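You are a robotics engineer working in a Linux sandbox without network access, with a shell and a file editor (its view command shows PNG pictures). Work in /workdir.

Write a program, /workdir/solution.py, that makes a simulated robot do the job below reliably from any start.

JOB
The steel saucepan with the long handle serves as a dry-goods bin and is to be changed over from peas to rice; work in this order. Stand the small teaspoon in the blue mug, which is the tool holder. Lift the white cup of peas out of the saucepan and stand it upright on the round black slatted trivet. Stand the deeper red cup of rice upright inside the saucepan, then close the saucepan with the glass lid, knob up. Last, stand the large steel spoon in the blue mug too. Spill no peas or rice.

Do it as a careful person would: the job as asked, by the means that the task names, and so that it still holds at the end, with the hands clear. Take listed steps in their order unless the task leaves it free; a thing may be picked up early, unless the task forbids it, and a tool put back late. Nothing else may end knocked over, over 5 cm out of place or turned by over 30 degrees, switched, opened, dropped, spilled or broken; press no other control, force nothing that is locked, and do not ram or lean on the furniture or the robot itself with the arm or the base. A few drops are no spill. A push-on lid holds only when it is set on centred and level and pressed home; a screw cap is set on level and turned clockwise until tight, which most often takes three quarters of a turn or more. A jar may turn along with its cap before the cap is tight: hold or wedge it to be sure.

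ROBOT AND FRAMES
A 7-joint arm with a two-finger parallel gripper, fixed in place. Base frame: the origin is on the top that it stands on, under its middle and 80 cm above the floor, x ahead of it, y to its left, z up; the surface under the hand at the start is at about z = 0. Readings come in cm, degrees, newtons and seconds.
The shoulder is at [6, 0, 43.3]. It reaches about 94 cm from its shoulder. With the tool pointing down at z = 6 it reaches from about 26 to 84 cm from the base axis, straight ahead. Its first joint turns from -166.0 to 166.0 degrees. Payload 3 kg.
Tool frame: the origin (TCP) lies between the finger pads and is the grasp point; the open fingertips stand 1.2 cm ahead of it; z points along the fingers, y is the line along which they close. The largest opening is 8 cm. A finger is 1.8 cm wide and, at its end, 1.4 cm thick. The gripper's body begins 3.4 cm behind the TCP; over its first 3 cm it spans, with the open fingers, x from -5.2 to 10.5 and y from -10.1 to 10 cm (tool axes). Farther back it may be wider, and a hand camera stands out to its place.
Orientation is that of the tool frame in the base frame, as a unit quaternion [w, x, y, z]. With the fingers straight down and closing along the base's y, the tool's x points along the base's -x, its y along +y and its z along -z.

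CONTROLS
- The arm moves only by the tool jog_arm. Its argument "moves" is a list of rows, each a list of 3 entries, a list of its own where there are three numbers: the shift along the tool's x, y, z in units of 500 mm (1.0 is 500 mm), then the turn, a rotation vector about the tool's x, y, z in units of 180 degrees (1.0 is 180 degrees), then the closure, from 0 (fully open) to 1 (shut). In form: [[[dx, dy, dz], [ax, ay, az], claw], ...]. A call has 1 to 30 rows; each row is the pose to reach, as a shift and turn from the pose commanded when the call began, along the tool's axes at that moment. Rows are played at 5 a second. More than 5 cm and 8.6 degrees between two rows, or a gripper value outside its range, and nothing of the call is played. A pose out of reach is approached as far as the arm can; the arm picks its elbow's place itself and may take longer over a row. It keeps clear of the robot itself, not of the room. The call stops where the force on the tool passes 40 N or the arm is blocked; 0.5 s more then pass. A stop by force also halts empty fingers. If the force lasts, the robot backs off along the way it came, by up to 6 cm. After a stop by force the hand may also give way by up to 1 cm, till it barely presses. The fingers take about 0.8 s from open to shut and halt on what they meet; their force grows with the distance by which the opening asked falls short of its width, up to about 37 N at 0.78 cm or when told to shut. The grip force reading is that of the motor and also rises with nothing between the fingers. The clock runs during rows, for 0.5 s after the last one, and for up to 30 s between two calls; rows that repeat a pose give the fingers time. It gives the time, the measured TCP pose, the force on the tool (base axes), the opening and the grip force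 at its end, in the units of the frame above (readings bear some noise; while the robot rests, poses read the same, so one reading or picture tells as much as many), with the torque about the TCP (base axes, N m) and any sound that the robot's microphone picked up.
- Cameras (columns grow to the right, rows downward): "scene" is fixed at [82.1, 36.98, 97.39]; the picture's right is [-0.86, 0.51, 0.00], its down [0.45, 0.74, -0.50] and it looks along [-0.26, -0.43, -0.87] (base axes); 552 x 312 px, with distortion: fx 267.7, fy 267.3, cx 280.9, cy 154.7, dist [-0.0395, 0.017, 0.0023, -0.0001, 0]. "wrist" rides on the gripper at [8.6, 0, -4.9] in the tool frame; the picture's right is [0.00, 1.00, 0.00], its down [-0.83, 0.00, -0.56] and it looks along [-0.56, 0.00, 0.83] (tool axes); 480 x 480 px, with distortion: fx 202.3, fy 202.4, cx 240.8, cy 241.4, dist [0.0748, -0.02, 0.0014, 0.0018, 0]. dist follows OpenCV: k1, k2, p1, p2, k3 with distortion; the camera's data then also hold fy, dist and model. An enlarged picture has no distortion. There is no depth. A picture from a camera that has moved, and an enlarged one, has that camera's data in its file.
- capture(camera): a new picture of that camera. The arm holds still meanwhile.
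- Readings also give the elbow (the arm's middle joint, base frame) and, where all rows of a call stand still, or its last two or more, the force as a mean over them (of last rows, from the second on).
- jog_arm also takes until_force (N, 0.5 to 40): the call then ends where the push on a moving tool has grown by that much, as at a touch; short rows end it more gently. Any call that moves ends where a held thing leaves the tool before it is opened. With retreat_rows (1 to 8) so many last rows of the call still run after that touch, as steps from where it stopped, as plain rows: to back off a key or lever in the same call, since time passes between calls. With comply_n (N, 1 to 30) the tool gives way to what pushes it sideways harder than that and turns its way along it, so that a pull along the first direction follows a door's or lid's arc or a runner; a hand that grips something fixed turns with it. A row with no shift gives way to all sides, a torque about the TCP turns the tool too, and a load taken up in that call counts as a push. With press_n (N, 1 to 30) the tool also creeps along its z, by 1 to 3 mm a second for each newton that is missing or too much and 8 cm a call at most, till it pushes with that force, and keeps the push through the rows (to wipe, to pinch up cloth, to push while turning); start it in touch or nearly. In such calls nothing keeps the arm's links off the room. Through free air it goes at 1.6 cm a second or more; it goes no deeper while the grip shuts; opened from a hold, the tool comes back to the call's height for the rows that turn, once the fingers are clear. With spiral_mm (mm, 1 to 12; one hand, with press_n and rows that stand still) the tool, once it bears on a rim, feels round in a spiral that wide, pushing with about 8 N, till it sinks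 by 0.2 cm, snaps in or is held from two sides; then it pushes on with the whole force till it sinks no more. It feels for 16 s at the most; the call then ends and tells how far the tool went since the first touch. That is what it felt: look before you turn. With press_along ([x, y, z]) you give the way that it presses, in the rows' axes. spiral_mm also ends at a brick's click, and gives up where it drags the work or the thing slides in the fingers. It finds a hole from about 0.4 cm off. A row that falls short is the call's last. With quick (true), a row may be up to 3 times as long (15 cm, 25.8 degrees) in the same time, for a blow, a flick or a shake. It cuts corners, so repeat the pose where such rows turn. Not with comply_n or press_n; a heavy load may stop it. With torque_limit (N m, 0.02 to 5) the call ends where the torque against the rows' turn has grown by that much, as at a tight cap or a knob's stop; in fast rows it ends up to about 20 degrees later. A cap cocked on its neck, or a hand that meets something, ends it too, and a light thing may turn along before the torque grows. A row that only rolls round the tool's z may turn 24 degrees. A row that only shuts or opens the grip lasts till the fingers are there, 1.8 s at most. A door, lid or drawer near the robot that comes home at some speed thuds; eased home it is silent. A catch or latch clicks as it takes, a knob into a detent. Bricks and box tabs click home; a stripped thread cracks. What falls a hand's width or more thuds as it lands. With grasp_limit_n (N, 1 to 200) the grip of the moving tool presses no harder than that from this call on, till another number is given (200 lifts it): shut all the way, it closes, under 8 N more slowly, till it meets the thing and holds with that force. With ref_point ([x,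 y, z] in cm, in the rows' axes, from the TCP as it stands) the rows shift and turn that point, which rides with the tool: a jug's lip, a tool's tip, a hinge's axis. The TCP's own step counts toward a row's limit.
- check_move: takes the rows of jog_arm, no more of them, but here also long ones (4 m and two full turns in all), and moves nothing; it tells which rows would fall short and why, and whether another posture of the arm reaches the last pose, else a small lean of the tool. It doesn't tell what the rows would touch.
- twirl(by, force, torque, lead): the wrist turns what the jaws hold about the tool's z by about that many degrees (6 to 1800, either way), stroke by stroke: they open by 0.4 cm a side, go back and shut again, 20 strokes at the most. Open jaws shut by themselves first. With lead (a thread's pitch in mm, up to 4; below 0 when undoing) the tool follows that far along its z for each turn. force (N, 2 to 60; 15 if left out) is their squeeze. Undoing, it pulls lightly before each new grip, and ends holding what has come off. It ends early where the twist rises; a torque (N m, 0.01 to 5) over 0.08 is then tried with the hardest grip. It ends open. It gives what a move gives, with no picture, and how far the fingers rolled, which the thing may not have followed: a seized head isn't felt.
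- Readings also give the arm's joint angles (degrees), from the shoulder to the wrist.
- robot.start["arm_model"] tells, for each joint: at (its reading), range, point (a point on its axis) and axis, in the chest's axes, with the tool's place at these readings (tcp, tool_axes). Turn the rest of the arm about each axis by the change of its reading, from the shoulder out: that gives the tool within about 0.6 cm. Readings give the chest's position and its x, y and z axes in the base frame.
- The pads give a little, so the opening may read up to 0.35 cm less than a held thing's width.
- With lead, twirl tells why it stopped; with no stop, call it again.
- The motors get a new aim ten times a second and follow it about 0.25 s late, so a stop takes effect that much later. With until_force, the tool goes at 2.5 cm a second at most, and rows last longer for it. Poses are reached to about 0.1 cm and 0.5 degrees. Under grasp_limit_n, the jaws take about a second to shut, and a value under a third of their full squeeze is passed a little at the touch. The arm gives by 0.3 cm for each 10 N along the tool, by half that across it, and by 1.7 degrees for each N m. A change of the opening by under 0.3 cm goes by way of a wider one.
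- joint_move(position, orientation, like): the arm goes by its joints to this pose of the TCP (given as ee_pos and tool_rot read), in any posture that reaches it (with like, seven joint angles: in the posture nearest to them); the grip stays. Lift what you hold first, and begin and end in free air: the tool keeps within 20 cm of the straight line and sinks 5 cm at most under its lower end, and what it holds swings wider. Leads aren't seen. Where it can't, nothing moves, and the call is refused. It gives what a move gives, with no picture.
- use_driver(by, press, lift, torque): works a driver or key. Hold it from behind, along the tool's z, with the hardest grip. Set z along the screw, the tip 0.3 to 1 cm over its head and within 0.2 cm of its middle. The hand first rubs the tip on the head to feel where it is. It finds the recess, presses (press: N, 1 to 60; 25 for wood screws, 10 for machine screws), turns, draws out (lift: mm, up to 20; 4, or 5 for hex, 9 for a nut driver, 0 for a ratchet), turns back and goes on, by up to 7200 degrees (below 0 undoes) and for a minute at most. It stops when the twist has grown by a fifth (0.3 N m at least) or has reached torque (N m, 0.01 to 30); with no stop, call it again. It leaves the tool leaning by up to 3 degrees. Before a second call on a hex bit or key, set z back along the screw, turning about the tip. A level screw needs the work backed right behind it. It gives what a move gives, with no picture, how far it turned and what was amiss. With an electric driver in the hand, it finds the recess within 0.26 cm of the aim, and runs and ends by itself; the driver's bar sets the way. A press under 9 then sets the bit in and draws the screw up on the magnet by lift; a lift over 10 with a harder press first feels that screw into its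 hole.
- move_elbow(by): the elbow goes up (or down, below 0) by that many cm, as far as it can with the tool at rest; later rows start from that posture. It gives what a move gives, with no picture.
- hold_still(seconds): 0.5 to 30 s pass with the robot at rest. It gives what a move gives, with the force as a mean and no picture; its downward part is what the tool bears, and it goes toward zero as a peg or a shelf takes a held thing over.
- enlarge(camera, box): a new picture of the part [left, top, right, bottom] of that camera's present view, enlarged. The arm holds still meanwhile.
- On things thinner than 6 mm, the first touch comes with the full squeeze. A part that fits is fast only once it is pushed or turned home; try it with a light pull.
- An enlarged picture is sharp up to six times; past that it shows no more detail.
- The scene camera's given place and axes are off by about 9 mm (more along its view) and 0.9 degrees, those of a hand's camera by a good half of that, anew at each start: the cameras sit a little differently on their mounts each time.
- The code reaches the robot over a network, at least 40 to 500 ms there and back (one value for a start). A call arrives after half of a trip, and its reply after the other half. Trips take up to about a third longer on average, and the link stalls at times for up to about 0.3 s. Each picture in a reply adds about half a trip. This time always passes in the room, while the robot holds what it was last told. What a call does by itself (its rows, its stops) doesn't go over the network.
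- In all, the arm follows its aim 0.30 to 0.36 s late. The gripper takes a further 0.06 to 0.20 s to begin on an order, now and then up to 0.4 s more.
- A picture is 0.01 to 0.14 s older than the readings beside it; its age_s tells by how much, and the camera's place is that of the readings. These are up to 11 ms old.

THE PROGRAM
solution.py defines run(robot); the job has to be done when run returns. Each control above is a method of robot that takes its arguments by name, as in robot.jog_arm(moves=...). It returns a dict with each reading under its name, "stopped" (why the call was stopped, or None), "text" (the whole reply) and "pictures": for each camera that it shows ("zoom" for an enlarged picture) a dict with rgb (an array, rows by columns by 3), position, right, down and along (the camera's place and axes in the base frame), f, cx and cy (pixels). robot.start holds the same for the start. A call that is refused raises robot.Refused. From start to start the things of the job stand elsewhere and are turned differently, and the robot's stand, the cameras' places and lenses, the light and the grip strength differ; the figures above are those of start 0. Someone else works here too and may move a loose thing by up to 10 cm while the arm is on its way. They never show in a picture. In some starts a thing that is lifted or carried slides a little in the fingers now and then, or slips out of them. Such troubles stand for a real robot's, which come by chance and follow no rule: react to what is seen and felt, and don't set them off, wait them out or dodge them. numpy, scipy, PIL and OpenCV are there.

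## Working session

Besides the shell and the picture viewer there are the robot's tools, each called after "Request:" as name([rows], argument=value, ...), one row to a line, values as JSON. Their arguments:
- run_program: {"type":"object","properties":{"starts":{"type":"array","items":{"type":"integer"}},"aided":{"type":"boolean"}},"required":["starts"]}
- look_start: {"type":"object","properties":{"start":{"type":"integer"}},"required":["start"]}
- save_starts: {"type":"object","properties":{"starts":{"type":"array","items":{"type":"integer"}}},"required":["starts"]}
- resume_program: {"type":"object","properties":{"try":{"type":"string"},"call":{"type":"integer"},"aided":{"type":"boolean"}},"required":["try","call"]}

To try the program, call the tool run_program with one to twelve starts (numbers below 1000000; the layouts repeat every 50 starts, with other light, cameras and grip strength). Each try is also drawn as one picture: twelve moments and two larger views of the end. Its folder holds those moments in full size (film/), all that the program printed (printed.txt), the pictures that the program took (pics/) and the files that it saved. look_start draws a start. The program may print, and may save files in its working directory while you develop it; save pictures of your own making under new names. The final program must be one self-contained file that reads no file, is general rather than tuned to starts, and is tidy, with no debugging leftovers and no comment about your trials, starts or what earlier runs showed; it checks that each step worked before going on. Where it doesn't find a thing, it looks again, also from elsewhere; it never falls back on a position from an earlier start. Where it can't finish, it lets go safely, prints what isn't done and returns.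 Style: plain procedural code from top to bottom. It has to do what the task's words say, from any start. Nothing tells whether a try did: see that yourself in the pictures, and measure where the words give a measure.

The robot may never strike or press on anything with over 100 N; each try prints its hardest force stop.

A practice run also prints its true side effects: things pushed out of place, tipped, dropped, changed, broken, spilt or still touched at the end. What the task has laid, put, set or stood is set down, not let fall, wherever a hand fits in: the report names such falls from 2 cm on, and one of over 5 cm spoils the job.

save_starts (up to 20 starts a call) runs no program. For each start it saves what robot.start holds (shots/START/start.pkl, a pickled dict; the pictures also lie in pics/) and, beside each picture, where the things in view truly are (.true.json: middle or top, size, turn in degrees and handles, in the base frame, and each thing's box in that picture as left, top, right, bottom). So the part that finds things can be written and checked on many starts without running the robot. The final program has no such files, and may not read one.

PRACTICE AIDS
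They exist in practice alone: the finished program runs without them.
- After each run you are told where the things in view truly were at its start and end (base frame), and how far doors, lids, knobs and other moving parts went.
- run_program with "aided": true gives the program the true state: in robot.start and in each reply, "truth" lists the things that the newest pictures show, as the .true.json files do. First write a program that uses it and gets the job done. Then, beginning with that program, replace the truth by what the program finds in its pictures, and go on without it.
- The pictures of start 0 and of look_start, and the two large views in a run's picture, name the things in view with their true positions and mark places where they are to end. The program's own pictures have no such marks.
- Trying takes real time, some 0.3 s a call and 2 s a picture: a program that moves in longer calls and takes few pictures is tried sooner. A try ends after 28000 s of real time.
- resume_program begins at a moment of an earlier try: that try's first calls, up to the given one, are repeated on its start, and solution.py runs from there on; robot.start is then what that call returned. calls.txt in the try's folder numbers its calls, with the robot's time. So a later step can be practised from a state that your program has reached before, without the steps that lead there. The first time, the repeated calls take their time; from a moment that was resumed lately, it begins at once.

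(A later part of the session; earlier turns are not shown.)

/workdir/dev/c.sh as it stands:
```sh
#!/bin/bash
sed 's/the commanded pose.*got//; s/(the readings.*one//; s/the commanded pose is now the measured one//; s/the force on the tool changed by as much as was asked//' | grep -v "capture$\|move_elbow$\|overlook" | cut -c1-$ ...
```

Request:
run_program(starts=[87,108,109,110,111,112,113,115,116,117,120,121], aided=true)

```text
start 87: the program ran to its end; ended at 1483 s after 811 calls; force stops 0; side effects: none; picture: runs/078_start87/film.png
truly, at the start (base frame, cm): teaspoon middle [81.8, 10.2, 0.7], turned -18.0 degrees; mug middle [93.4, -11.4, 4.8], turned 68.0 degrees; cup of peas middle [77.0, -19.0, 4.3], turned 180.0 degrees; trivet middle [50.4, 4.9, 0.9], turned 87.0 degrees; cup of rice middle [61.0, -13.0, 4.3], turned 180.0 degrees; saucepan middle [77.0, -27.4, 4.9], turned -90.0 degrees; saucepan lid middle [116.8, 0.0, 2.9], turned 160.0 degrees; spoon middle [79.7, -0.1, 0.9], turned 180.0 degrees
truly, at the end (base frame, cm): teaspoon middle [90.0, -12.6, 7.4], turned -9.0 degrees; mug middle [93.4, -11.4, 4.8], turned 68.0 degrees; cup of peas middle [50.4, 4.8, 5.6], turned -151.0 degrees; trivet middle [50.4, 4.9, 0.9], turned 87.0 degrees; cup of rice middle [77.4, -18.8, 4.8], turned 28.0 degrees; saucepan middle [77.0, -27.4, 4.9], turned -90.0 degrees; saucepan lid middle [76.9, -19.0, 12.0], turned 104.0 degrees; spoon middle [90.2, -12.7, 9.6], turned -8.0 degrees; garlic bulb middle [108.0, -21.0, 4.4], turned -160.0 degrees; mortar middle [95.0, -38.0, 4.3], turned 180.0 degrees; carrot middle [118.0, -31.0, 3.4], turned -172.0 degrees; wooden board middle [118.0, -25.0, 0.9], turned -178.0 degrees
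truly, parts that move: left burner knob turns from 0 (shut) to 160 (open) degrees: 0 at the start, 0 to 0 on the way, 0 at the end

start 108: the program ran to its end; ended at 367 s after 200 calls; force stops 0; side effects: none; picture: runs/078_start108/film.png
truly, at the start (base frame, cm): teaspoon middle [73.3, -1.5, 0.7], turned 92.0 degrees; mug middle [73.2, -19.3, 4.8], turned -73.0 degrees; cup of peas middle [57.0, -19.0, 4.3], turned 180.0 degrees; trivet middle [29.6, 1.5, 0.9], turned 174.0 degrees; cup of rice middle [41.3, -26.4, 4.3], turned 81.0 degrees; saucepan middle [57.0, -27.3, 4.9], turned -90.0 degrees; saucepan lid middle [93.5, 0.9, 2.9], turned -155.0 degrees; spoon middle [51.5, -1.4, 0.9], turned -21.0 degrees
truly, at the end (base frame, cm): teaspoon middle [71.0, -15.4, 7.4], turned -61.0 degrees; mug middle [73.2, -19.3, 4.8], turned -73.0 degrees; cup of peas middle [29.7, 1.4, 5.6], turned 29.0 degrees; trivet middle [29.6, 1.5, 0.9], turned 174.0 degrees; cup of rice middle [56.9, -19.1, 4.8], turned 94.0 degrees; saucepan middle [57.0, -27.3, 4.9], turned -90.0 degrees; saucepan lid middle [57.0, -19.0, 12.0], turned -161.0 degrees; spoon middle [69.9, -16.9, 9.4], turned -15.0 degrees; garlic bulb middle [88.0, -21.0, 4.4], turned -160.0 degrees; mortar middle [75.0, -38.0, 4.3], turned 180.0 degrees; carrot middle [98.0, -31.0, 3.4], turned -172.0 degrees; wooden board middle [98.0, -25.0, 0.9], turned -178.0 degrees; peeled quail egg middle [88.8, -43.3, 1.7], turned 0.0 degrees; steel bowl middle [65.0, -52.0, 4.3], turned 180.0 degrees; peeled quail egg middle [88.8, -46.8, 1.7], turned -17.0 degrees; peeled quail egg middle [93.2, -43.3, 1.7], turned -162.0 degrees
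truly, parts that move: left burner knob turns from 0 (shut) to 160 (open) degrees: 0 at the start, 0 to 0 on the way, 0 at the end; left pot cupboard door turns from 0 (shut) to 108 (open) degrees: 0 at the start, 0 to 0 on the way, 0 at the end; right pot cupboard door turns from 0 (shut) to 108 (open) degrees: 0 at the start, 0 to 0 on the way, 0 at the end

start 109: the program ran to its end; ended at 438 s after 210 calls; force stops 0; side effects: none; picture: runs/078_start109/film.png
truly, at the start (base frame, cm): teaspoon middle [69.3, 5.9, 0.7], turned 62.0 degrees; mug middle [75.0, -22.8, 4.8], turned -90.0 degrees; cup of peas middle [57.0, -19.0, 4.3], turned 180.0 degrees; trivet middle [40.0, 3.0, 0.9], turned 180.0 degrees; cup of rice middle [39.3, -18.4, 4.3], turned -130.0 degrees; saucepan middle [57.0, -27.3, 4.9], turned -90.0 degrees; saucepan lid middle [89.3, 1.6, 2.9], turned -174.0 degrees; spoon middle [55.2, 2.9, 0.9], turned 78.0 degrees; quail egg middle [19.7, -42.7, 18.5], turned -31.0 degrees; quail egg middle [17.2, -40.8, 18.1], turned -32.0 degrees; quail egg middle [16.8, -45.9, 20.0], turned 25.0 degrees; aluminium pot middle [15.0, -41.5, 18.4], turned 180.0 degrees; quail egg middle [18.9, -46.0, 18.0], turned -51.0 degrees; quail egg middle [17.0, -43.7, 17.5], turned -151.0 degrees; quail egg middle [14.6, -44.6, 19.0], turned -111.0 degrees; quail egg middle [12.8, -46.3, 20.3], turned -171.0 degrees
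truly, at the end (base frame, cm): teaspoon middle [72.4, -20.2, 7.4], turned -22.0 degrees; mug middle [75.0, -22.8, 4.8], turned -90.0 degrees; cup of peas middle [40.1, 3.0, 5.6], turned 180.0 degrees; trivet middle [40.0, 3.0, 0.9], turned 180.0 degrees; cup of rice middle [57.0, -19.0, 4.8], turned -115.0 degrees; saucepan middle [57.0, -27.3, 4.9], turned -90.0 degrees; saucepan lid middle [56.9, -19.2, 12.0], turned -174.0 degrees; spoon middle [72.1, -21.0, 9.4], turned 0.0 degrees; mortar middle [75.0, -38.0, 4.3], turned 180.0 degrees; garlic bulb middle [88.0, -21.0, 4.4], turned -160.0 degrees; carrot middle [98.0, -31.0, 3.4], turned -172.0 degrees; wooden board middle [98.0, -25.0, 0.9], turned -178.0 degrees; peeled quail egg middle [88.8, -43.3, 1.7], turned 0.0 degrees; steel bowl middle [65.0, -52.0, 4.3], turned 180.0 degrees; peeled quail egg middle [88.8, -46.8, 1.7], turned -17.0 degrees; peeled quail egg middle [93.2, -43.3, 1.7], turned -162.0 degrees
truly, parts that move: right pot cupboard door turns from 0 (shut) to 108 (open) degrees: 0 at the start, 0 to 0 on the way, 0 at the end; left pot cupboard door turns from 0 (shut) to 108 (open) degrees: 0 at the start, 0 to 0 on the way, 0 at the end; left burner knob turns from 0 (shut) to 160 (open) degrees: 0 at the start, 0 to 0 on the way, 0 at the end

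start 110: the program ran to its end; ended at 431 s after 244 calls; force stops 0; side effects: none; picture: runs/078_start110/film.png
truly, at the start (base frame, cm): teaspoon middle [81.6, -0.4, 0.7], turned -116.0 degrees; mug middle [68.0, -22.0, 4.8], turned 93.0 degrees; cup of peas middle [52.0, -19.0, 4.3], turned 180.0 degrees; trivet middle [26.8, 1.4, 0.9], turned 151.0 degrees; cup of rice middle [34.4, -20.6, 4.3], turned 69.0 degrees; saucepan middle [52.0, -27.3, 4.9], turned -90.0 degrees; saucepan lid middle [99.1, 5.1, 2.9], turned 170.0 degrees; spoon middle [60.1, -4.8, 0.9], turned 11.0 degrees
truly, at the end (base frame, cm): teaspoon middle [67.6, -21.1, 7.4], turned -81.0 degrees; mug middle [68.0, -22.0, 4.8], turned 93.0 degrees; cup of peas middle [26.8, 1.5, 5.6], turned 89.0 degrees; trivet middle [26.8, 1.4, 0.9], turned 151.0 degrees; cup of rice middle [52.1, -18.9, 4.8], turned 85.0 degrees; saucepan middle [52.0, -27.3, 4.9], turned -90.0 degrees; saucepan lid middle [51.9, -19.2, 12.0], turned 155.0 degrees; spoon middle [65.9, -22.1, 9.2], turned -28.0 degrees; mortar middle [70.0, -38.0, 4.3], turned 180.0 degrees; garlic bulb middle [83.0, -21.0, 4.4], turned -160.0 degrees; carrot middle [93.0, -31.0, 3.4], turned -172.0 degrees; peeled quail egg middle [83.8, -43.3, 1.7], turned 0.0 degrees; steel bowl middle [60.0, -52.0, 4.3], turned 180.0 degrees; wooden board middle [93.0, -25.0, 0.9], turned -178.0 degrees; peeled quail egg middle [83.8, -46.8, 1.7], turned -17.0 degrees; peeled quail egg middle [88.2, -43.3, 1.7], turned -162.0 degrees
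truly, parts that move: left burner knob turns from 0 (shut) to 160 (open) degrees: 0 at the start, 0 to 0 on the way, 0 at the end
Trouble: the large spoon has moved.

start 111: the program ran to its end; ended at 405 s after 225 calls; force stops 0; side effects: none; picture: runs/078_start111/film.png
truly, at the start (base frame, cm): teaspoon middle [65.8, -1.1, 0.7], turned -92.0 degrees; mug middle [65.0, -22.8, 4.8], turned -90.0 degrees; cup of peas middle [47.0, -19.0, 4.3], turned 180.0 degrees; trivet middle [30.0, 3.0, 0.9], turned 180.0 degrees; cup of rice middle [31.0, -13.0, 4.3], turned 180.0 degrees; saucepan middle [47.0, -27.3, 4.9], turned -90.0 degrees; saucepan lid middle [87.5, 4.6, 2.9], turned 129.0 degrees; spoon middle [49.7, -0.1, 0.9], turned 180.0 degrees; quail egg middle [9.7, -42.7, 18.5], turned -31.0 degrees; quail egg middle [7.2, -40.8, 18.1], turned -32.0 degrees
truly, at the end (base frame, cm): teaspoon middle [62.4, -20.0, 7.4], turned -21.0 degrees; mug middle [65.0, -22.8, 4.8], turned -90.0 degrees; cup of peas middle [30.1, 2.9, 5.6], turned 105.0 degrees; trivet middle [30.0, 3.0, 0.9], turned 180.0 degrees; cup of rice middle [46.6, -18.8, 4.8], turned -142.0 degrees; saucepan middle [47.0, -27.3, 4.9], turned -90.0 degrees; saucepan lid middle [47.0, -19.1, 12.0], turned 114.0 degrees; spoon middle [62.1, -20.6, 9.4], turned -3.0 degrees; mortar middle [65.0, -38.0, 4.3], turned 180.0 degrees; garlic bulb middle [78.0, -21.0, 4.4], turned -160.0 degrees; carrot middle [88.0, -31.0, 3.4], turned -172.0 degrees; wooden board middle [88.0, -25.0, 0.9], turned -178.0 degrees; peeled quail egg middle [78.8, -43.3, 1.7], turned 0.0 degrees; steel bowl middle [55.0, -52.0, 4.3], turned 180.0 degrees; peeled quail egg middle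 [78.8, -46.7, 1.7], turned -17.0 degrees; peeled quail egg middle [83.2, -43.3, 1.7], turned -162.0 degrees
truly, parts that move: left pot cupboard door turns from 0 (shut) to 108 (open) degrees: 0 at the start, 0 to 0 on the way, 0 at the end; left burner knob turns from 0 (shut) to 160 (open) degrees: 0 at the start, 0 to 0 on the way, 0 at the end; right pot cupboard door turns from 0 (shut) to 108 (open) degrees: 0 at the start, 0 to 0 on the way, 0 at the end
Trouble: the fingers have lost the teaspoon.

start 112: the program ran to its end; ended at 1172 s after 629 calls; force stops 0; side effects: none; picture: runs/078_start112/film.png
truly, at the start (base frame, cm): teaspoon middle [53.7, 58.0, 0.7], turned -135.0 degrees; mug middle [76.2, 44.0, 4.8], turned -45.0 degrees; cup of peas middle [60.8, 34.0, 4.3], turned -135.0 degrees; trivet middle [15.7, 22.9, 0.9], turned -101.0 degrees; cup of rice middle [50.1, 19.8, 4.3], turned -26.0 degrees; saucepan middle [66.7, 28.1, 4.9], turned -45.0 degrees; saucepan lid middle [74.2, 80.5, 2.9], turned 43.0 degrees; spoon middle [57.5, 50.4, 0.9], turned 43.0 degrees; left burner knob middle [31.1, 4.3, 5.1], turned to 0.0 degrees (shut 0.0, open 160.0)
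truly, at the end (base frame, cm): teaspoon middle [72.6, 43.7, 7.5], turned 33.0 degrees; mug middle [76.2, 44.0, 4.8], turned -45.0 degrees; cup of peas middle [19.2, 24.9, 5.6], turned -150.0 degrees; trivet middle [15.7, 22.9, 0.9], turned -101.0 degrees; cup of rice middle [60.9, 34.0, 4.8], turned -27.0 degrees; saucepan middle [66.7, 28.1, 4.9], turned -45.0 degrees; saucepan lid middle [60.8, 33.9, 12.0], turned 102.0 degrees; spoon middle [78.7, 48.0, 9.6], turned 45.0 degrees; garlic bulb middle [84.1, 54.5, 4.4], turned -115.0 degrees; mortar middle [87.0, 33.3, 4.3], turned -135.0 degrees; carrot middle [98.3, 54.5, 3.4], turned -127.0 degrees; wooden board middle [94.0, 58.7, 0.9], turned -133.0 degrees; peeled quail egg middle [100.5, 39.3, 1.7], turned 45.0 degrees; steel bowl middle [89.8, 16.3, 4.3], turned -135.0 degrees; peeled quail egg middle [102.9, 36.9, 1.7], turned 28.0 degrees; peeled quail egg middle [103.6, 42.4, 1.7], turned -117.0 degrees
truly, parts that move: left burner knob turns from 0 (shut) to 160 (open) degrees: 0 at the start, 0 to 0 on the way, 0 at the end
Trouble: the teaspoon has moved.
Trouble: the large spoon does not go down onto the mug's floor.

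start 113: the program ran to its end; ended at 414 s after 199 calls; force stops 0; side effects: none; picture: runs/078_start113/film.png
truly, at the start (base frame, cm): teaspoon middle [79.3, 5.7, 0.7], turned 79.0 degrees; mug middle [75.0, -22.8, 4.8], turned -90.0 degrees; cup of peas middle [57.0, -19.0, 4.3], turned 180.0 degrees; trivet middle [26.2, 2.5, 0.9], turned -90.0 degrees; cup of rice middle [41.7, -33.6, 4.3], turned 179.0 degrees; saucepan middle [57.0, -27.3, 4.9], turned -90.0 degrees; saucepan lid middle [96.5, 4.0, 2.9], turned -19.0 degrees; spoon middle [56.9, 3.4, 0.9], turned -50.0 degrees
truly, at the end (base frame, cm): teaspoon middle [72.3, -20.4, 7.4], turned -17.0 degrees; mug middle [75.0, -22.8, 4.8], turned -90.0 degrees; cup of peas middle [26.5, 2.3, 5.6], turned 104.0 degrees; trivet middle [26.2, 2.5, 0.9], turned -90.0 degrees; cup of rice middle [56.9, -19.0, 4.8], turned -151.0 degrees; saucepan middle [57.0, -27.3, 4.9], turned -90.0 degrees; saucepan lid middle [56.8, -19.0, 12.0], turned -20.0 degrees; spoon middle [72.6, -20.2, 9.6], turned -18.0 degrees; garlic bulb middle [88.0, -21.0, 4.4], turned -160.0 degrees; mortar middle [75.0, -38.0, 4.3], turned 180.0 degrees; carrot middle [98.0, -31.0, 3.4], turned -172.0 degrees; wooden board middle [98.0, -25.0, 0.9], turned -178.0 degrees; peeled quail egg middle [88.8, -43.3, 1.7], turned 0.0 degrees; steel bowl middle [65.0, -52.0, 4.3], turned 180.0 degrees; peeled quail egg middle [88.8, -46.8, 1.7], turned -17.0 degrees; peeled quail egg middle [93.2, -43.3, 1.7], turned -162.0 degrees
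truly, parts that move: left burner knob turns from 0 (shut) to 160 (open) degrees: 0 at the start, 0 to 0 on the way, 0 at the end; right pot cupboard door turns from 0 (shut) to 108 (open) degrees: 0 at the start, 0 to 0 on the way, 0 at the end

start 115: the program ran to its end; ended at 415 s after 235 calls; force stops 0; side effects: none; picture: runs/078_start115/film.png
truly, at the start (base frame, cm): teaspoon middle [54.9, 0.2, 0.7], turned -4.0 degrees; mug middle [64.0, -19.5, 4.8], turned 83.0 degrees; cup of peas middle [47.0, -19.0, 4.3], turned 180.0 degrees; trivet middle [26.8, 6.0, 0.9], turned 91.0 degrees; cup of rice middle [29.4, -23.8, 4.3], turned -30.0 degrees; saucepan middle [47.0, -27.3, 4.9], turned -90.0 degrees; saucepan lid middle [85.4, 3.1, 2.9], turned -76.0 degrees; spoon middle [56.6, 9.0, 0.9], turned -7.0 degrees; quail egg middle [9.7, -42.7, 18.5], turned -31.0 degrees; quail egg middle [7.2, -40.8, 18.1], turned -32.0 degrees; mortar middle [65.0, -38.0, 4.3], turned 180.0 degrees; quail egg middle [9.0, -46.0, 18.0], turned -51.0 degrees; quail egg middle [6.8, -45.9, 20.0], turned 25.0 degrees; aluminium pot middle [5.0, -41.5, 18.4], turned -180.0 degrees
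truly, at the end (base frame, cm): mug middle [64.0, -19.5, 4.8], turned 83.0 degrees; cup of peas middle [27.0, 6.2, 5.6], turned 105.0 degrees; trivet middle [26.8, 6.0, 0.9], turned 91.0 degrees; cup of rice middle [47.0, -19.0, 4.8], turned -16.0 degrees; saucepan middle [47.0, -27.3, 4.9], turned -90.0 degrees; saucepan lid middle [46.8, -19.0, 12.0], turned -91.0 degrees; spoon middle [61.3, -20.3, 9.6], turned -20.0 degrees; mortar middle [65.0, -38.0, 4.3], turned 180.0 degrees; garlic bulb middle [78.0, -21.0, 4.4], turned -160.0 degrees; carrot middle [88.0, -31.0, 3.4], turned -172.0 degrees; wooden board middle [88.0, -25.0, 0.9], turned -178.0 degrees; peeled quail egg middle [78.8, -43.3, 1.7], turned 0.0 degrees; steel bowl middle [55.0, -52.0, 4.3], turned 180.0 degrees; peeled quail egg middle [78.8, -46.7, 1.7], turned -17.0 degrees; peeled quail egg middle [83.2, -43.3, 1.7], turned -162.0 degrees; yellow dish middle [81.0, -45.0, 1.5], turned 180.0 degrees
truly, parts that move: right pot cupboard door turns from 0 (shut) to 108 (open) degrees: 0 at the start, 0 to 0 on the way, 0 at the end; left pot cupboard door turns from 0 (shut) to 108 (open) degrees: 0 at the start, 0 to 0 on the way, 0 at the end; left burner knob turns from 0 (shut) to 160 (open) degrees: 0 at the start, 0 to 0 on the way, 0 at the end
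Trouble: the lid has moved.

start 116: the program ran to its end; ended at 473 s after 280 calls; force stops 1, the hardest at 40 N; side effects: none; picture: runs/078_start116/film.png
truly, at the start (base frame, cm): teaspoon middle [65.9, 4.9, 0.7], turned -11.0 degrees; mug middle [80.0, -22.8, 4.8], turned -90.0 degrees; cup of peas middle [62.0, -19.0, 4.3], turned 180.0 degrees; trivet middle [41.6, 3.0, 0.9], turned 24.0 degrees; cup of rice middle [46.5, -16.4, 4.3], turned -7.0 degrees; saucepan middle [62.0, -27.3, 4.9], turned -90.0 degrees; saucepan lid middle [94.4, 1.0, 2.9], turned -18.0 degrees; spoon middle [70.6, -3.6, 0.9], turned -12.0 degrees
truly, at the end (base frame, cm): teaspoon middle [77.3, -20.2, 7.5], turned -17.0 degrees; mug middle [80.0, -22.8, 4.8], turned -90.0 degrees; cup of peas middle [41.8, 3.0, 5.6], turned -180.0 degrees; trivet middle [41.6, 3.0, 0.9], turned 24.0 degrees; cup of rice middle [61.8, -19.1, 4.8], turned -8.0 degrees; saucepan middle [62.0, -27.3, 4.9], turned -90.0 degrees; saucepan lid middle [62.1, -18.9, 12.0], turned -16.0 degrees; spoon middle [77.7, -20.3, 9.6], turned -18.0 degrees; garlic bulb middle [93.0, -21.0, 4.4], turned -160.0 degrees; mortar middle [80.0, -38.0, 4.3], turned 180.0 degrees; carrot middle [103.0, -31.0, 3.4], turned -172.0 degrees; wooden board middle [103.0, -25.0, 0.9], turned -178.0 degrees; peeled quail egg middle [93.8, -43.3, 1.7], turned 0.0 degrees; steel bowl middle [70.0, -52.0, 4.3], turned 180.0 degrees; peeled quail egg middle [93.8, -46.8, 1.7], turned -17.0 degrees; peeled quail egg middle [98.2, -43.3, 1.7], turned -162.0 degrees
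truly, parts that move: right pot cupboard door turns from 0 (shut) to 108 (open) degrees: 0 at the start, 0 to 0 on the way, 0 at the end; left burner knob turns from 0 (shut) to 160 (open) degrees: 0 at the start, 0 to 0 on the way, 0 at the end; left pot cupboard door turns from 0 (shut) to 108 (open) degrees: 0 at the start, 0 to 0 on the way, 0 at the end
Trouble: the fingers have lost the teaspoon.
Trouble: the lid does not sit squarely on the saucepan.

start 117: the program ran to its end; ended at 365 s after 205 calls; force stops 0; side effects: none; picture: runs/078_start117/film.png
truly, at the start (base frame, cm): teaspoon middle [56.6, 11.9, 0.7], turned 9.0 degrees; mug middle [63.4, -18.3, 4.8], turned -93.0 degrees; cup of peas middle [47.0, -19.0, 4.3], turned 180.0 degrees; trivet middle [25.7, 5.3, 0.9], turned 109.0 degrees; cup of rice middle [30.5, -24.8, 4.3], turned 115.0 degrees; saucepan middle [47.0, -27.3, 4.9], turned -90.0 degrees; saucepan lid middle [85.2, 1.5, 2.9], turned -12.0 degrees; spoon middle [49.7, -0.1, 0.9], turned 180.0 degrees
truly, at the end (base frame, cm): teaspoon middle [60.9, -15.8, 7.4], turned -16.0 degrees; mug middle [63.4, -18.3, 4.8], turned -93.0 degrees; cup of peas middle [26.0, 5.4, 5.6], turned 58.0 degrees; trivet middle [25.7, 5.3, 0.9], turned 109.0 degrees; cup of rice middle [46.7, -18.9, 4.8], turned 142.0 degrees; saucepan middle [47.0, -27.3, 4.9], turned -90.0 degrees; saucepan lid middle [46.9, -19.3, 12.0], turned -26.0 degrees; spoon middle [61.0, -15.0, 9.4], turned -32.0 degrees; garlic bulb middle [78.0, -21.0, 4.4], turned -160.0 degrees; mortar middle [65.0, -38.0, 4.3], turned 180.0 degrees; carrot middle [88.0, -31.0, 3.4], turned -172.0 degrees; wooden board middle [88.0, -25.0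, 0.9], turned -178.0 degrees; peeled quail egg middle [78.8, -43.3, 1.7], turned 0.0 degrees; onion middle [98.0, -20.0, 5.7], turned 180.0 degrees
truly, parts that move: left burner knob turns from 0 (shut) to 160 (open) degrees: 0 at the start, 0 to 0 on the way, 0 at the end; left pot cupboard door turns from 0 (shut) to 108 (open) degrees: 0 at the start, 0 to 0 on the way, 0 at the end

start 120: the program ran to its end; ended at 360 s after 222 calls; force stops 0; side effects: none; picture: runs/078_start120/film.png
truly, at the start (base frame, cm): teaspoon middle [73.5, -0.8, 0.7], turned 86.0 degrees; mug middle [75.0, -22.8, 4.8], turned -90.0 degrees; cup of peas middle [57.0, -19.0, 4.3], turned 180.0 degrees; trivet middle [31.6, 5.9, 0.9], turned -9.0 degrees; cup of rice middle [41.2, -26.8, 4.3], turned -11.0 degrees; saucepan middle [57.0, -27.3, 4.9], turned -90.0 degrees; saucepan lid middle [90.4, -0.7, 2.9], turned -13.0 degrees; spoon middle [55.0, 4.9, 0.9], turned 42.0 degrees
truly, at the end (base frame, cm): teaspoon middle [72.4, -20.3, 7.3], turned -19.0 degrees; mug middle [75.0, -22.8, 4.8], turned -90.0 degrees; cup of peas middle [31.7, 6.1, 5.6], turned 149.0 degrees; trivet middle [31.6, 5.9, 0.9], turned -9.0 degrees; cup of rice middle [56.9, -19.1, 4.8], turned 2.0 degrees; saucepan middle [57.0, -27.3, 4.9], turned -90.0 degrees; saucepan lid middle [57.1, -19.0, 12.0], turned -14.0 degrees; spoon middle [72.5, -20.3, 9.5], turned -18.0 degrees; garlic bulb middle [88.0, -21.0, 4.4], turned -160.0 degrees; mortar middle [75.0, -38.0, 4.3], turned 180.0 degrees; carrot middle [98.0, -31.0, 3.4], turned -172.0 degrees; wooden board middle [98.0, -25.0, 0.9], turned -178.0 degrees; peeled quail egg middle [88.8, -43.3,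 1.7], turned 0.0 degrees; steel bowl middle [65.0, -52.0, 4.3], turned 180.0 degrees; peeled quail egg middle [88.8, -46.7, 1.7], turned -17.0 degrees; peeled quail egg middle [93.2, -43.3, 1.7], turned -162.0 degrees
truly, parts that move: left pot cupboard door turns from 0 (shut) to 108 (open) degrees: 0 at the start, 0 to 0 on the way, 0 at the end; left burner knob turns from 0 (shut) to 160 (open) degrees: 0 at the start, 0 to 0 on the way, 0 at the end; right pot cupboard door turns from 0 (shut) to 108 (open) degrees: 0 at the start, 0 to 0 on the way, 0 at the end
Trouble: the lid has moved.

start 121: the program ran to its end; ended at 333 s after 198 calls; force stops 0; side effects: none; picture: runs/078_start121/film.png
truly, at the start (base frame, cm): teaspoon middle [69.0, 3.0, 0.7], turned 180.0 degrees; mug middle [72.3, -16.6, 4.8], turned 98.0 degrees; cup of peas middle [57.0, -19.0, 4.3], turned 180.0 degrees; trivet middle [34.9, 3.7, 0.9], turned 96.0 degrees; cup of rice middle [40.4, -16.1, 4.3], turned -43.0 degrees; saucepan middle [57.0, -27.3, 4.9], turned -90.0 degrees; saucepan lid middle [93.8, 3.6, 2.9], turned 144.0 degrees; spoon middle [64.3, 9.8, 0.9], turned 176.0 degrees; quail egg middle [19.7, -42.7, 18.5], turned -31.0 degrees; quail egg middle [17.2, -40.8, 18.1], turned -32.0 degrees; aluminium pot middle [15.0, -41.5, 18.4], turned 180.0 degrees; quail egg middle [16.8, -45.9, 20.0], turned 25.0 degrees; quail egg middle [17.0, -43.7, 17.5], turned -151.0 degrees; quail egg middle [18.9, -46.0, 18.0], turned -51.0 degrees; quail egg middle [14.4, -41.9, 17.7], turned 29.0 degrees; quail egg middle [14.6, -44.6, 19.0], turned -111.0 degrees
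truly, at the end (base frame, cm): teaspoon middle [69.9, -17.7, 7.4], turned -16.0 degrees; mug middle [72.3, -16.6, 4.8], turned 98.0 degrees; cup of peas middle [34.9, 3.8, 5.6], turned -17.0 degrees; trivet middle [34.9, 3.7, 0.9], turned 96.0 degrees; cup of rice middle [57.1, -19.1, 4.8], turned 179.0 degrees; saucepan middle [57.0, -27.3, 4.9], turned -90.0 degrees; saucepan lid middle [57.0, -19.1, 12.0], turned 143.0 degrees; spoon middle [70.1, -17.7, 9.6], turned -17.0 degrees; garlic bulb middle [88.0, -21.0, 4.4], turned -160.0 degrees; mortar middle [75.0, -38.0, 4.3], turned 180.0 degrees; carrot middle [98.0, -31.0, 3.4], turned -172.0 degrees; wooden board middle [98.0, -25.0, 0.9], turned -178.0 degrees; peeled quail egg middle [88.8, -43.3, 1.7], turned 0.0 degrees; steel bowl middle [65.0, -52.0, 4.3], turned 180.0 degrees; peeled quail egg middle [88.8, -46.8, 1.7], turned -17.0 degrees; peeled quail egg middle [93.2, -43.3, 1.7], turned -162.0 degrees
truly, parts that move: left pot cupboard door turns from 0 (shut) to 108 (open) degrees: 0 at the start, 0 to 0 on the way, 0 at the end; right pot cupboard door turns from 0 (shut) to 108 (open) degrees: 0 at the start, 0 to 0 on the way, 0 at the end; left burner knob turns from 0 (shut) to 160 (open) degrees: 0 at the start, 0 to 0 on the way, 0 at the end
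```

```bash
cd /workdir; ls runs | tail -15; cat runs/078_start112/log.txt | dev/c.sh 220 | tail -70
```

```text
077_start83
077_start85
077_start87
078_start108
078_start109
078_start110
078_start111
078_start112
078_start113
078_start115
078_start116
078_start117
078_start120
078_start121
078_start87
553 release<set_down {'grasp_limit_n': 200} [60.86, 33.92, 14.07] F [0.0, 0.8, -0.7] w 7.02     
554 withdraw<set_down  [59.14, 33.38, 17.12] F [-0.1, 0.3, -0.6] w 7.02     
555 withdraw<set_down  [59.11, 33.43, 25.14] F [-0.2, 0.4, 0.2] w 8.0     
   * search ('lid', [60.82, 33.89, 9.1, 0.0], 0.55) 0.0s
557 straighten_arm  [59.1, 33.43, 40.05] F [-0.5, -0.3, 0.4] w 8.0     
558 joint_move
   * plan_pinch [[45.4, 56.2, 1.2, 205.1, 0.0, 0.0]] 0.3s
   * plan_pinch [[45.4, 56.2, 1.2, 205.1, 0.0, 0.0]] 0.3s
561 travel<line_up  [45.44, 56.15, 34.3] F [-0.4, -0.3, 0.3] w 8.0     
562 travel<line_up  [45.38, 56.33, 11.2] F [0.3, 0.1, 0.0] w 8.0     
   * search ('large spoon', [40.65, 53.93, 0.0, 204.75], 0.72) 0.2s
   * search ('large spoon', [39.3, 53.28, 1.86, 204.75], 0.43) 0.2s
   * plan_pinch [[45.5, 56.2, 1.2, 204.8, 0.0, 0.0]] 2.8s
566 travel<line_up  [45.51, 56.12, 11.21] F [0.1, -0.1, -0.5] w 8.0     
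567 take_spoon<stand_spoon {'grasp_limit_n': 200} [45.45, 56.14, 11.12] F [0.5, -0.3, 0.2] w 0.0 f15.4    
568 lower<take_spoon {'until_force': 5} [45.48, 56.15, 2.41] F [1.0, -0.2, 0.3] w 0.0 f15.7    
   * search ('large spoon', [29.55, 60.51, 0.0, -1.43], 0.23) 0.2s
570 touch<pinch_lightly {'until_force': 3} [45.46, 56.13, 1.95] F [0.2, 1.1, -0.7] w 0.0 f16.2  stopped in row 6: ;   
571 pinch_lightly<take_spoon  [45.43, 56.15, 2.49] F [0.1, 1.2, -0.2] w 0.0 f15.2    
572 pinch_lightly<take_spoon  [45.43, 56.15, 2.48] F [-0.7, -1.1, 0.6] w 2.4     
573 touch<pinch_lightly {'until_force': 2} [45.46, 56.17, 1.22] F [0.6, 0.3, 1.1] w 2.42   stopped in row 12: ;   
574 pinch_lightly<take_spoon  [45.47, 56.16, 1.22] F [-0.3, -0.6, 0.6] w 1.17 f1.4     spoon([40.6,54.0,0.9],-156.0,2)
575 pinch_lightly<take_spoon  [45.46, 56.16, 1.22] F [0.3, -0.8, -0.2] w 2.08      spoon([40.6,53.9,0.9],-156.0,0)
576 pinch_lightly<take_spoon  [45.48, 56.11, 1.29] F [-0.5, -0.3, 0.8] w 1.17 f1.8    
577 pinch_lightly<take_spoon  [45.48, 56.11, 1.28] F [-0.6, 0.0, 0.0] w 2.06     
578 pinch_lightly<take_spoon  [45.48, 56.11, 1.29] F [0.3, 0.1, 0.8] w 1.16 f2.2    
579 take_spoon<stand_spoon  [45.43, 56.17, 13.74] F [-1.1, 0.5, 0.2] w 1.17 f1.7     spoon([42.7,54.9,7.8],-156.0,57)
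580 grip<tighten {'grasp_limit_n': 10} [45.43, 56.17, 13.74] F [0.4, -0.6, 0.4] w 1.14 f8.2    
581 grip<tighten {'grasp_limit_n': 200} [45.43, 56.17, 13.74] F [0.1, 0.1, -0.2] w 1.06 f20.3    
582 take_spoon<stand_spoon  [45.53, 56.11, 15.72] F [0.2, 0.1, -0.4] w 1.06 f19.9     spoon([43.7,55.3,9.1],-156.0,68)
584 has_swung<take_spoon  [49.57, 58.1, 16.88] F [-0.1, 0.1, -0.8] w 1.06 f19.5     spoon([49.4,58.0,10.0],-158.0,83)
585 touch<has_swung {'until_force': 1.5} [49.55, 58.14, 16.23] F [1.0, -0.3, 0.9] w 1.06 f20.1  stopped in row 6: ;    spoon([49.3,58.0,9.4],-157.0,83)
586 has_swung<take_spoon  [49.68, 58.03, 16.85] F [0.3, -0.4, 0.0] w 1.06 f19.7     spoon([49.5,57.9,10.0],-153.0,83)
   * plan_into_mug [[73.3, 44.2, 32.5, 213.3, -41.9, 0.0], [73.3, 44.2, 15.3, 213.3, -41.9, 0.0], [73.3, 44.2, 13.8, 213.3, -41.9, 0.0]] 0.4s
588 travel<line_up  [73.2, 44.1, 32.45] F [0.3, 0.0, -0.2] w 1.06 f20.3     spoon([75.6,45.7,26.2],34.0,110)
   * search ('mug', [74.98, 45.35, 0.0, 316.0], 0.58) 0.0s
   * plan_into_mug [[73.4, 44.3, 32.5, 213.3, -41.9, 0.0], [73.4, 44.3, 15.3, 213.3, -41.9, 0.0], [73.4, 44.3, 13.8, 213.3, -41.9, 0.0]] 0.4s
592 travel<line_up  [73.48, 44.4, 32.52] F [0.1, -0.3, -1.0] w 1.06 f19.4     spoon([75.9,46.0,26.2],34.0,110)
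593 stand_spoon  [73.37, 44.26, 32.46] F [-0.3, 0.0, 0.2] w 1.06 f20.2    
594 touch<lower_into_mug {'until_force': 2} [73.43, 44.26, 24.83] F [-0.6, -0.5, 0.7] w 1.06 f19.6  stopped in row 20: ;    spoon([75.8,45.8,18.6],34.0,110)
595 lower_into_mug<stand_spoon  [73.37, 44.29, 32.44] F [0.6, 0.2, -0.5] w 1.06 f20.0     spoon([75.8,45.9,26.2],33.0,110)
   * plan_into_mug [[73.1, 44.8, 32.5, 213.3, -41.9, 0.0], [73.1, 44.8, 15.3, 213.3, -41.9, 0.0], [73.1, 44.8, 13.8, 213.3, -41.9, 0.0]] 0.4s
   * plan_into_mug [[73.1, 44.8, 32.5, 213.3, -41.9, 0.0], [73.1, 44.8, 15.3, 213.3, -41.9, 0.0], [73.1, 44.8, 13.8, 213.3, -41.9, 0.0]] 0.4s
598 travel<line_up  [73.0, 44.83, 32.51] F [0.0, 0.0, -0.6] w 1.06 f19.8     spoon([75.4,46.4,26.2],33.0,110)
   * search ('mug', [80.73, 42.05, 0.0, 316.0], 0.23) 0.0s
601 travel<look_around_for  [61.69, 37.03, 33.75] F [1.2, 0.8, -0.7] w 1.06 f20.6     spoon([61.3,37.9,26.9],117.0,77)
602 travel<look_around_for  [51.5, 29.93, 33.86] F [-0.1, -0.3, -0.7] w 1.07 f19.6     spoon([54.4,31.9,27.7],34.0,57)
   * search ('mug', [72.66, 43.6, 0.0, 316.0], 0.37) 0.0s
   * search ('mug', [72.66, 43.6, 0.0, 316.0], 0.37) 0.0s
606 travel<look_around_for  [47.58, 51.07, 33.69] F [-0.7, 0.0, 0.2] w 1.07 f19.6     spoon([50.8,50.4,27.4],-12.0,59)
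   * search ('mug', [75.18, 45.33, 0.0, 316.0], 0.39) 0.0s
   * search ('mug', [75.13, 45.38, 0.0, 316.0], 0.32) 0.1s
610 travel<look_around_for  [59.55, 48.5, 43.99] F [-0.9, 0.2, -0.3] w 1.07 f20.0     spoon([59.6,49.7,37.0],88.0,77)
611 travel<look_around_for  [74.82, 45.18, 43.95] F [0.8, -0.5, 0.0] w 1.07 f19.5     spoon([76.1,46.0,37.0],31.0,99)
612 travel<look_around_for  [74.71, 45.3, 43.93] F [-0.8, 0.0, 0.3] w 1.07 f20.1    
   * search ('mug', [82.06, 42.23, 0.0, 316.0], 0.28) 0.1s
   * search ('mug', [75.11, 45.38, 0.0, 316.0], 0.35) 0.1s
616 travel<look_around_for  [64.5, 38.32, 29.66] F [0.2, 0.2, -0.7] w 1.06 f19.8     spoon([67.4,40.1,23.5],32.0,115)
   * search ('mug', [74.93, 45.25, 0.0, 316.0], 0.79) 0.1s
   * plan_into_mug [[73.0, 44.7, 32.5, 213.3, -41.9, 0.0], [73.0, 44.7, 15.3, 213.3, -41.9, 0.0], [73.0, 44.7, 13.8, 213.3, -41.9, 0.0]] 0.6s
620 travel<line_up  [73.04, 44.67, 32.6] F [-0.7, 0.1, -0.3] w 1.06 f19.8     spoon([76.0,46.6,26.5],33.0,116)
622 stand_spoon  [73.03, 44.67, 32.47] F [0.9, 0.2, -0.4] w 1.06 f20.1    
623 touch<lower_into_mug {'until_force': 2} [73.04, 44.82, 24.43] F [-0.1, -0.9, 0.0] w 1.06 f20.1     spoon([76.0,46.7,18.4],33.0,116)
624 touch<lower_into_mug {'until_force': 2} [73.08, 44.69, 16.5] F [0.7, -0.2, 1.5] w 1.06 f20.2     spoon([77.4,47.5,11.4],33.0,133)
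625 touch<lower_into_mug {'until_force': 2} [72.95, 44.72, 15.25] F [-0.5, 0.6, 0.1] w 0.04   stopped in row 5: the held thing left the tool;    spoon([78.7,48.0,9.6],45.0,122)
626 release<stand_spoon {'grasp_limit_n': 200} [72.94, 44.72, 15.23] F [-0.3, 0.1, 0.2] w 3.01     
627 withdraw<stand_spoon  [70.77, 43.26, 18.15] F [0.9, 0.9, -0.1] w 3.01     
628 withdraw<stand_spoon  [70.79, 43.21, 26.17] F [-0.7, 0.3, -0.9] w 8.0     
   * search ('large spoon', [87.68, 41.65, 0.0, 317.62], 0.32) 0.3s
   * search ('large spoon', [87.7, 42.3, 1.86, 324.18], 0.34) 0.3s
```

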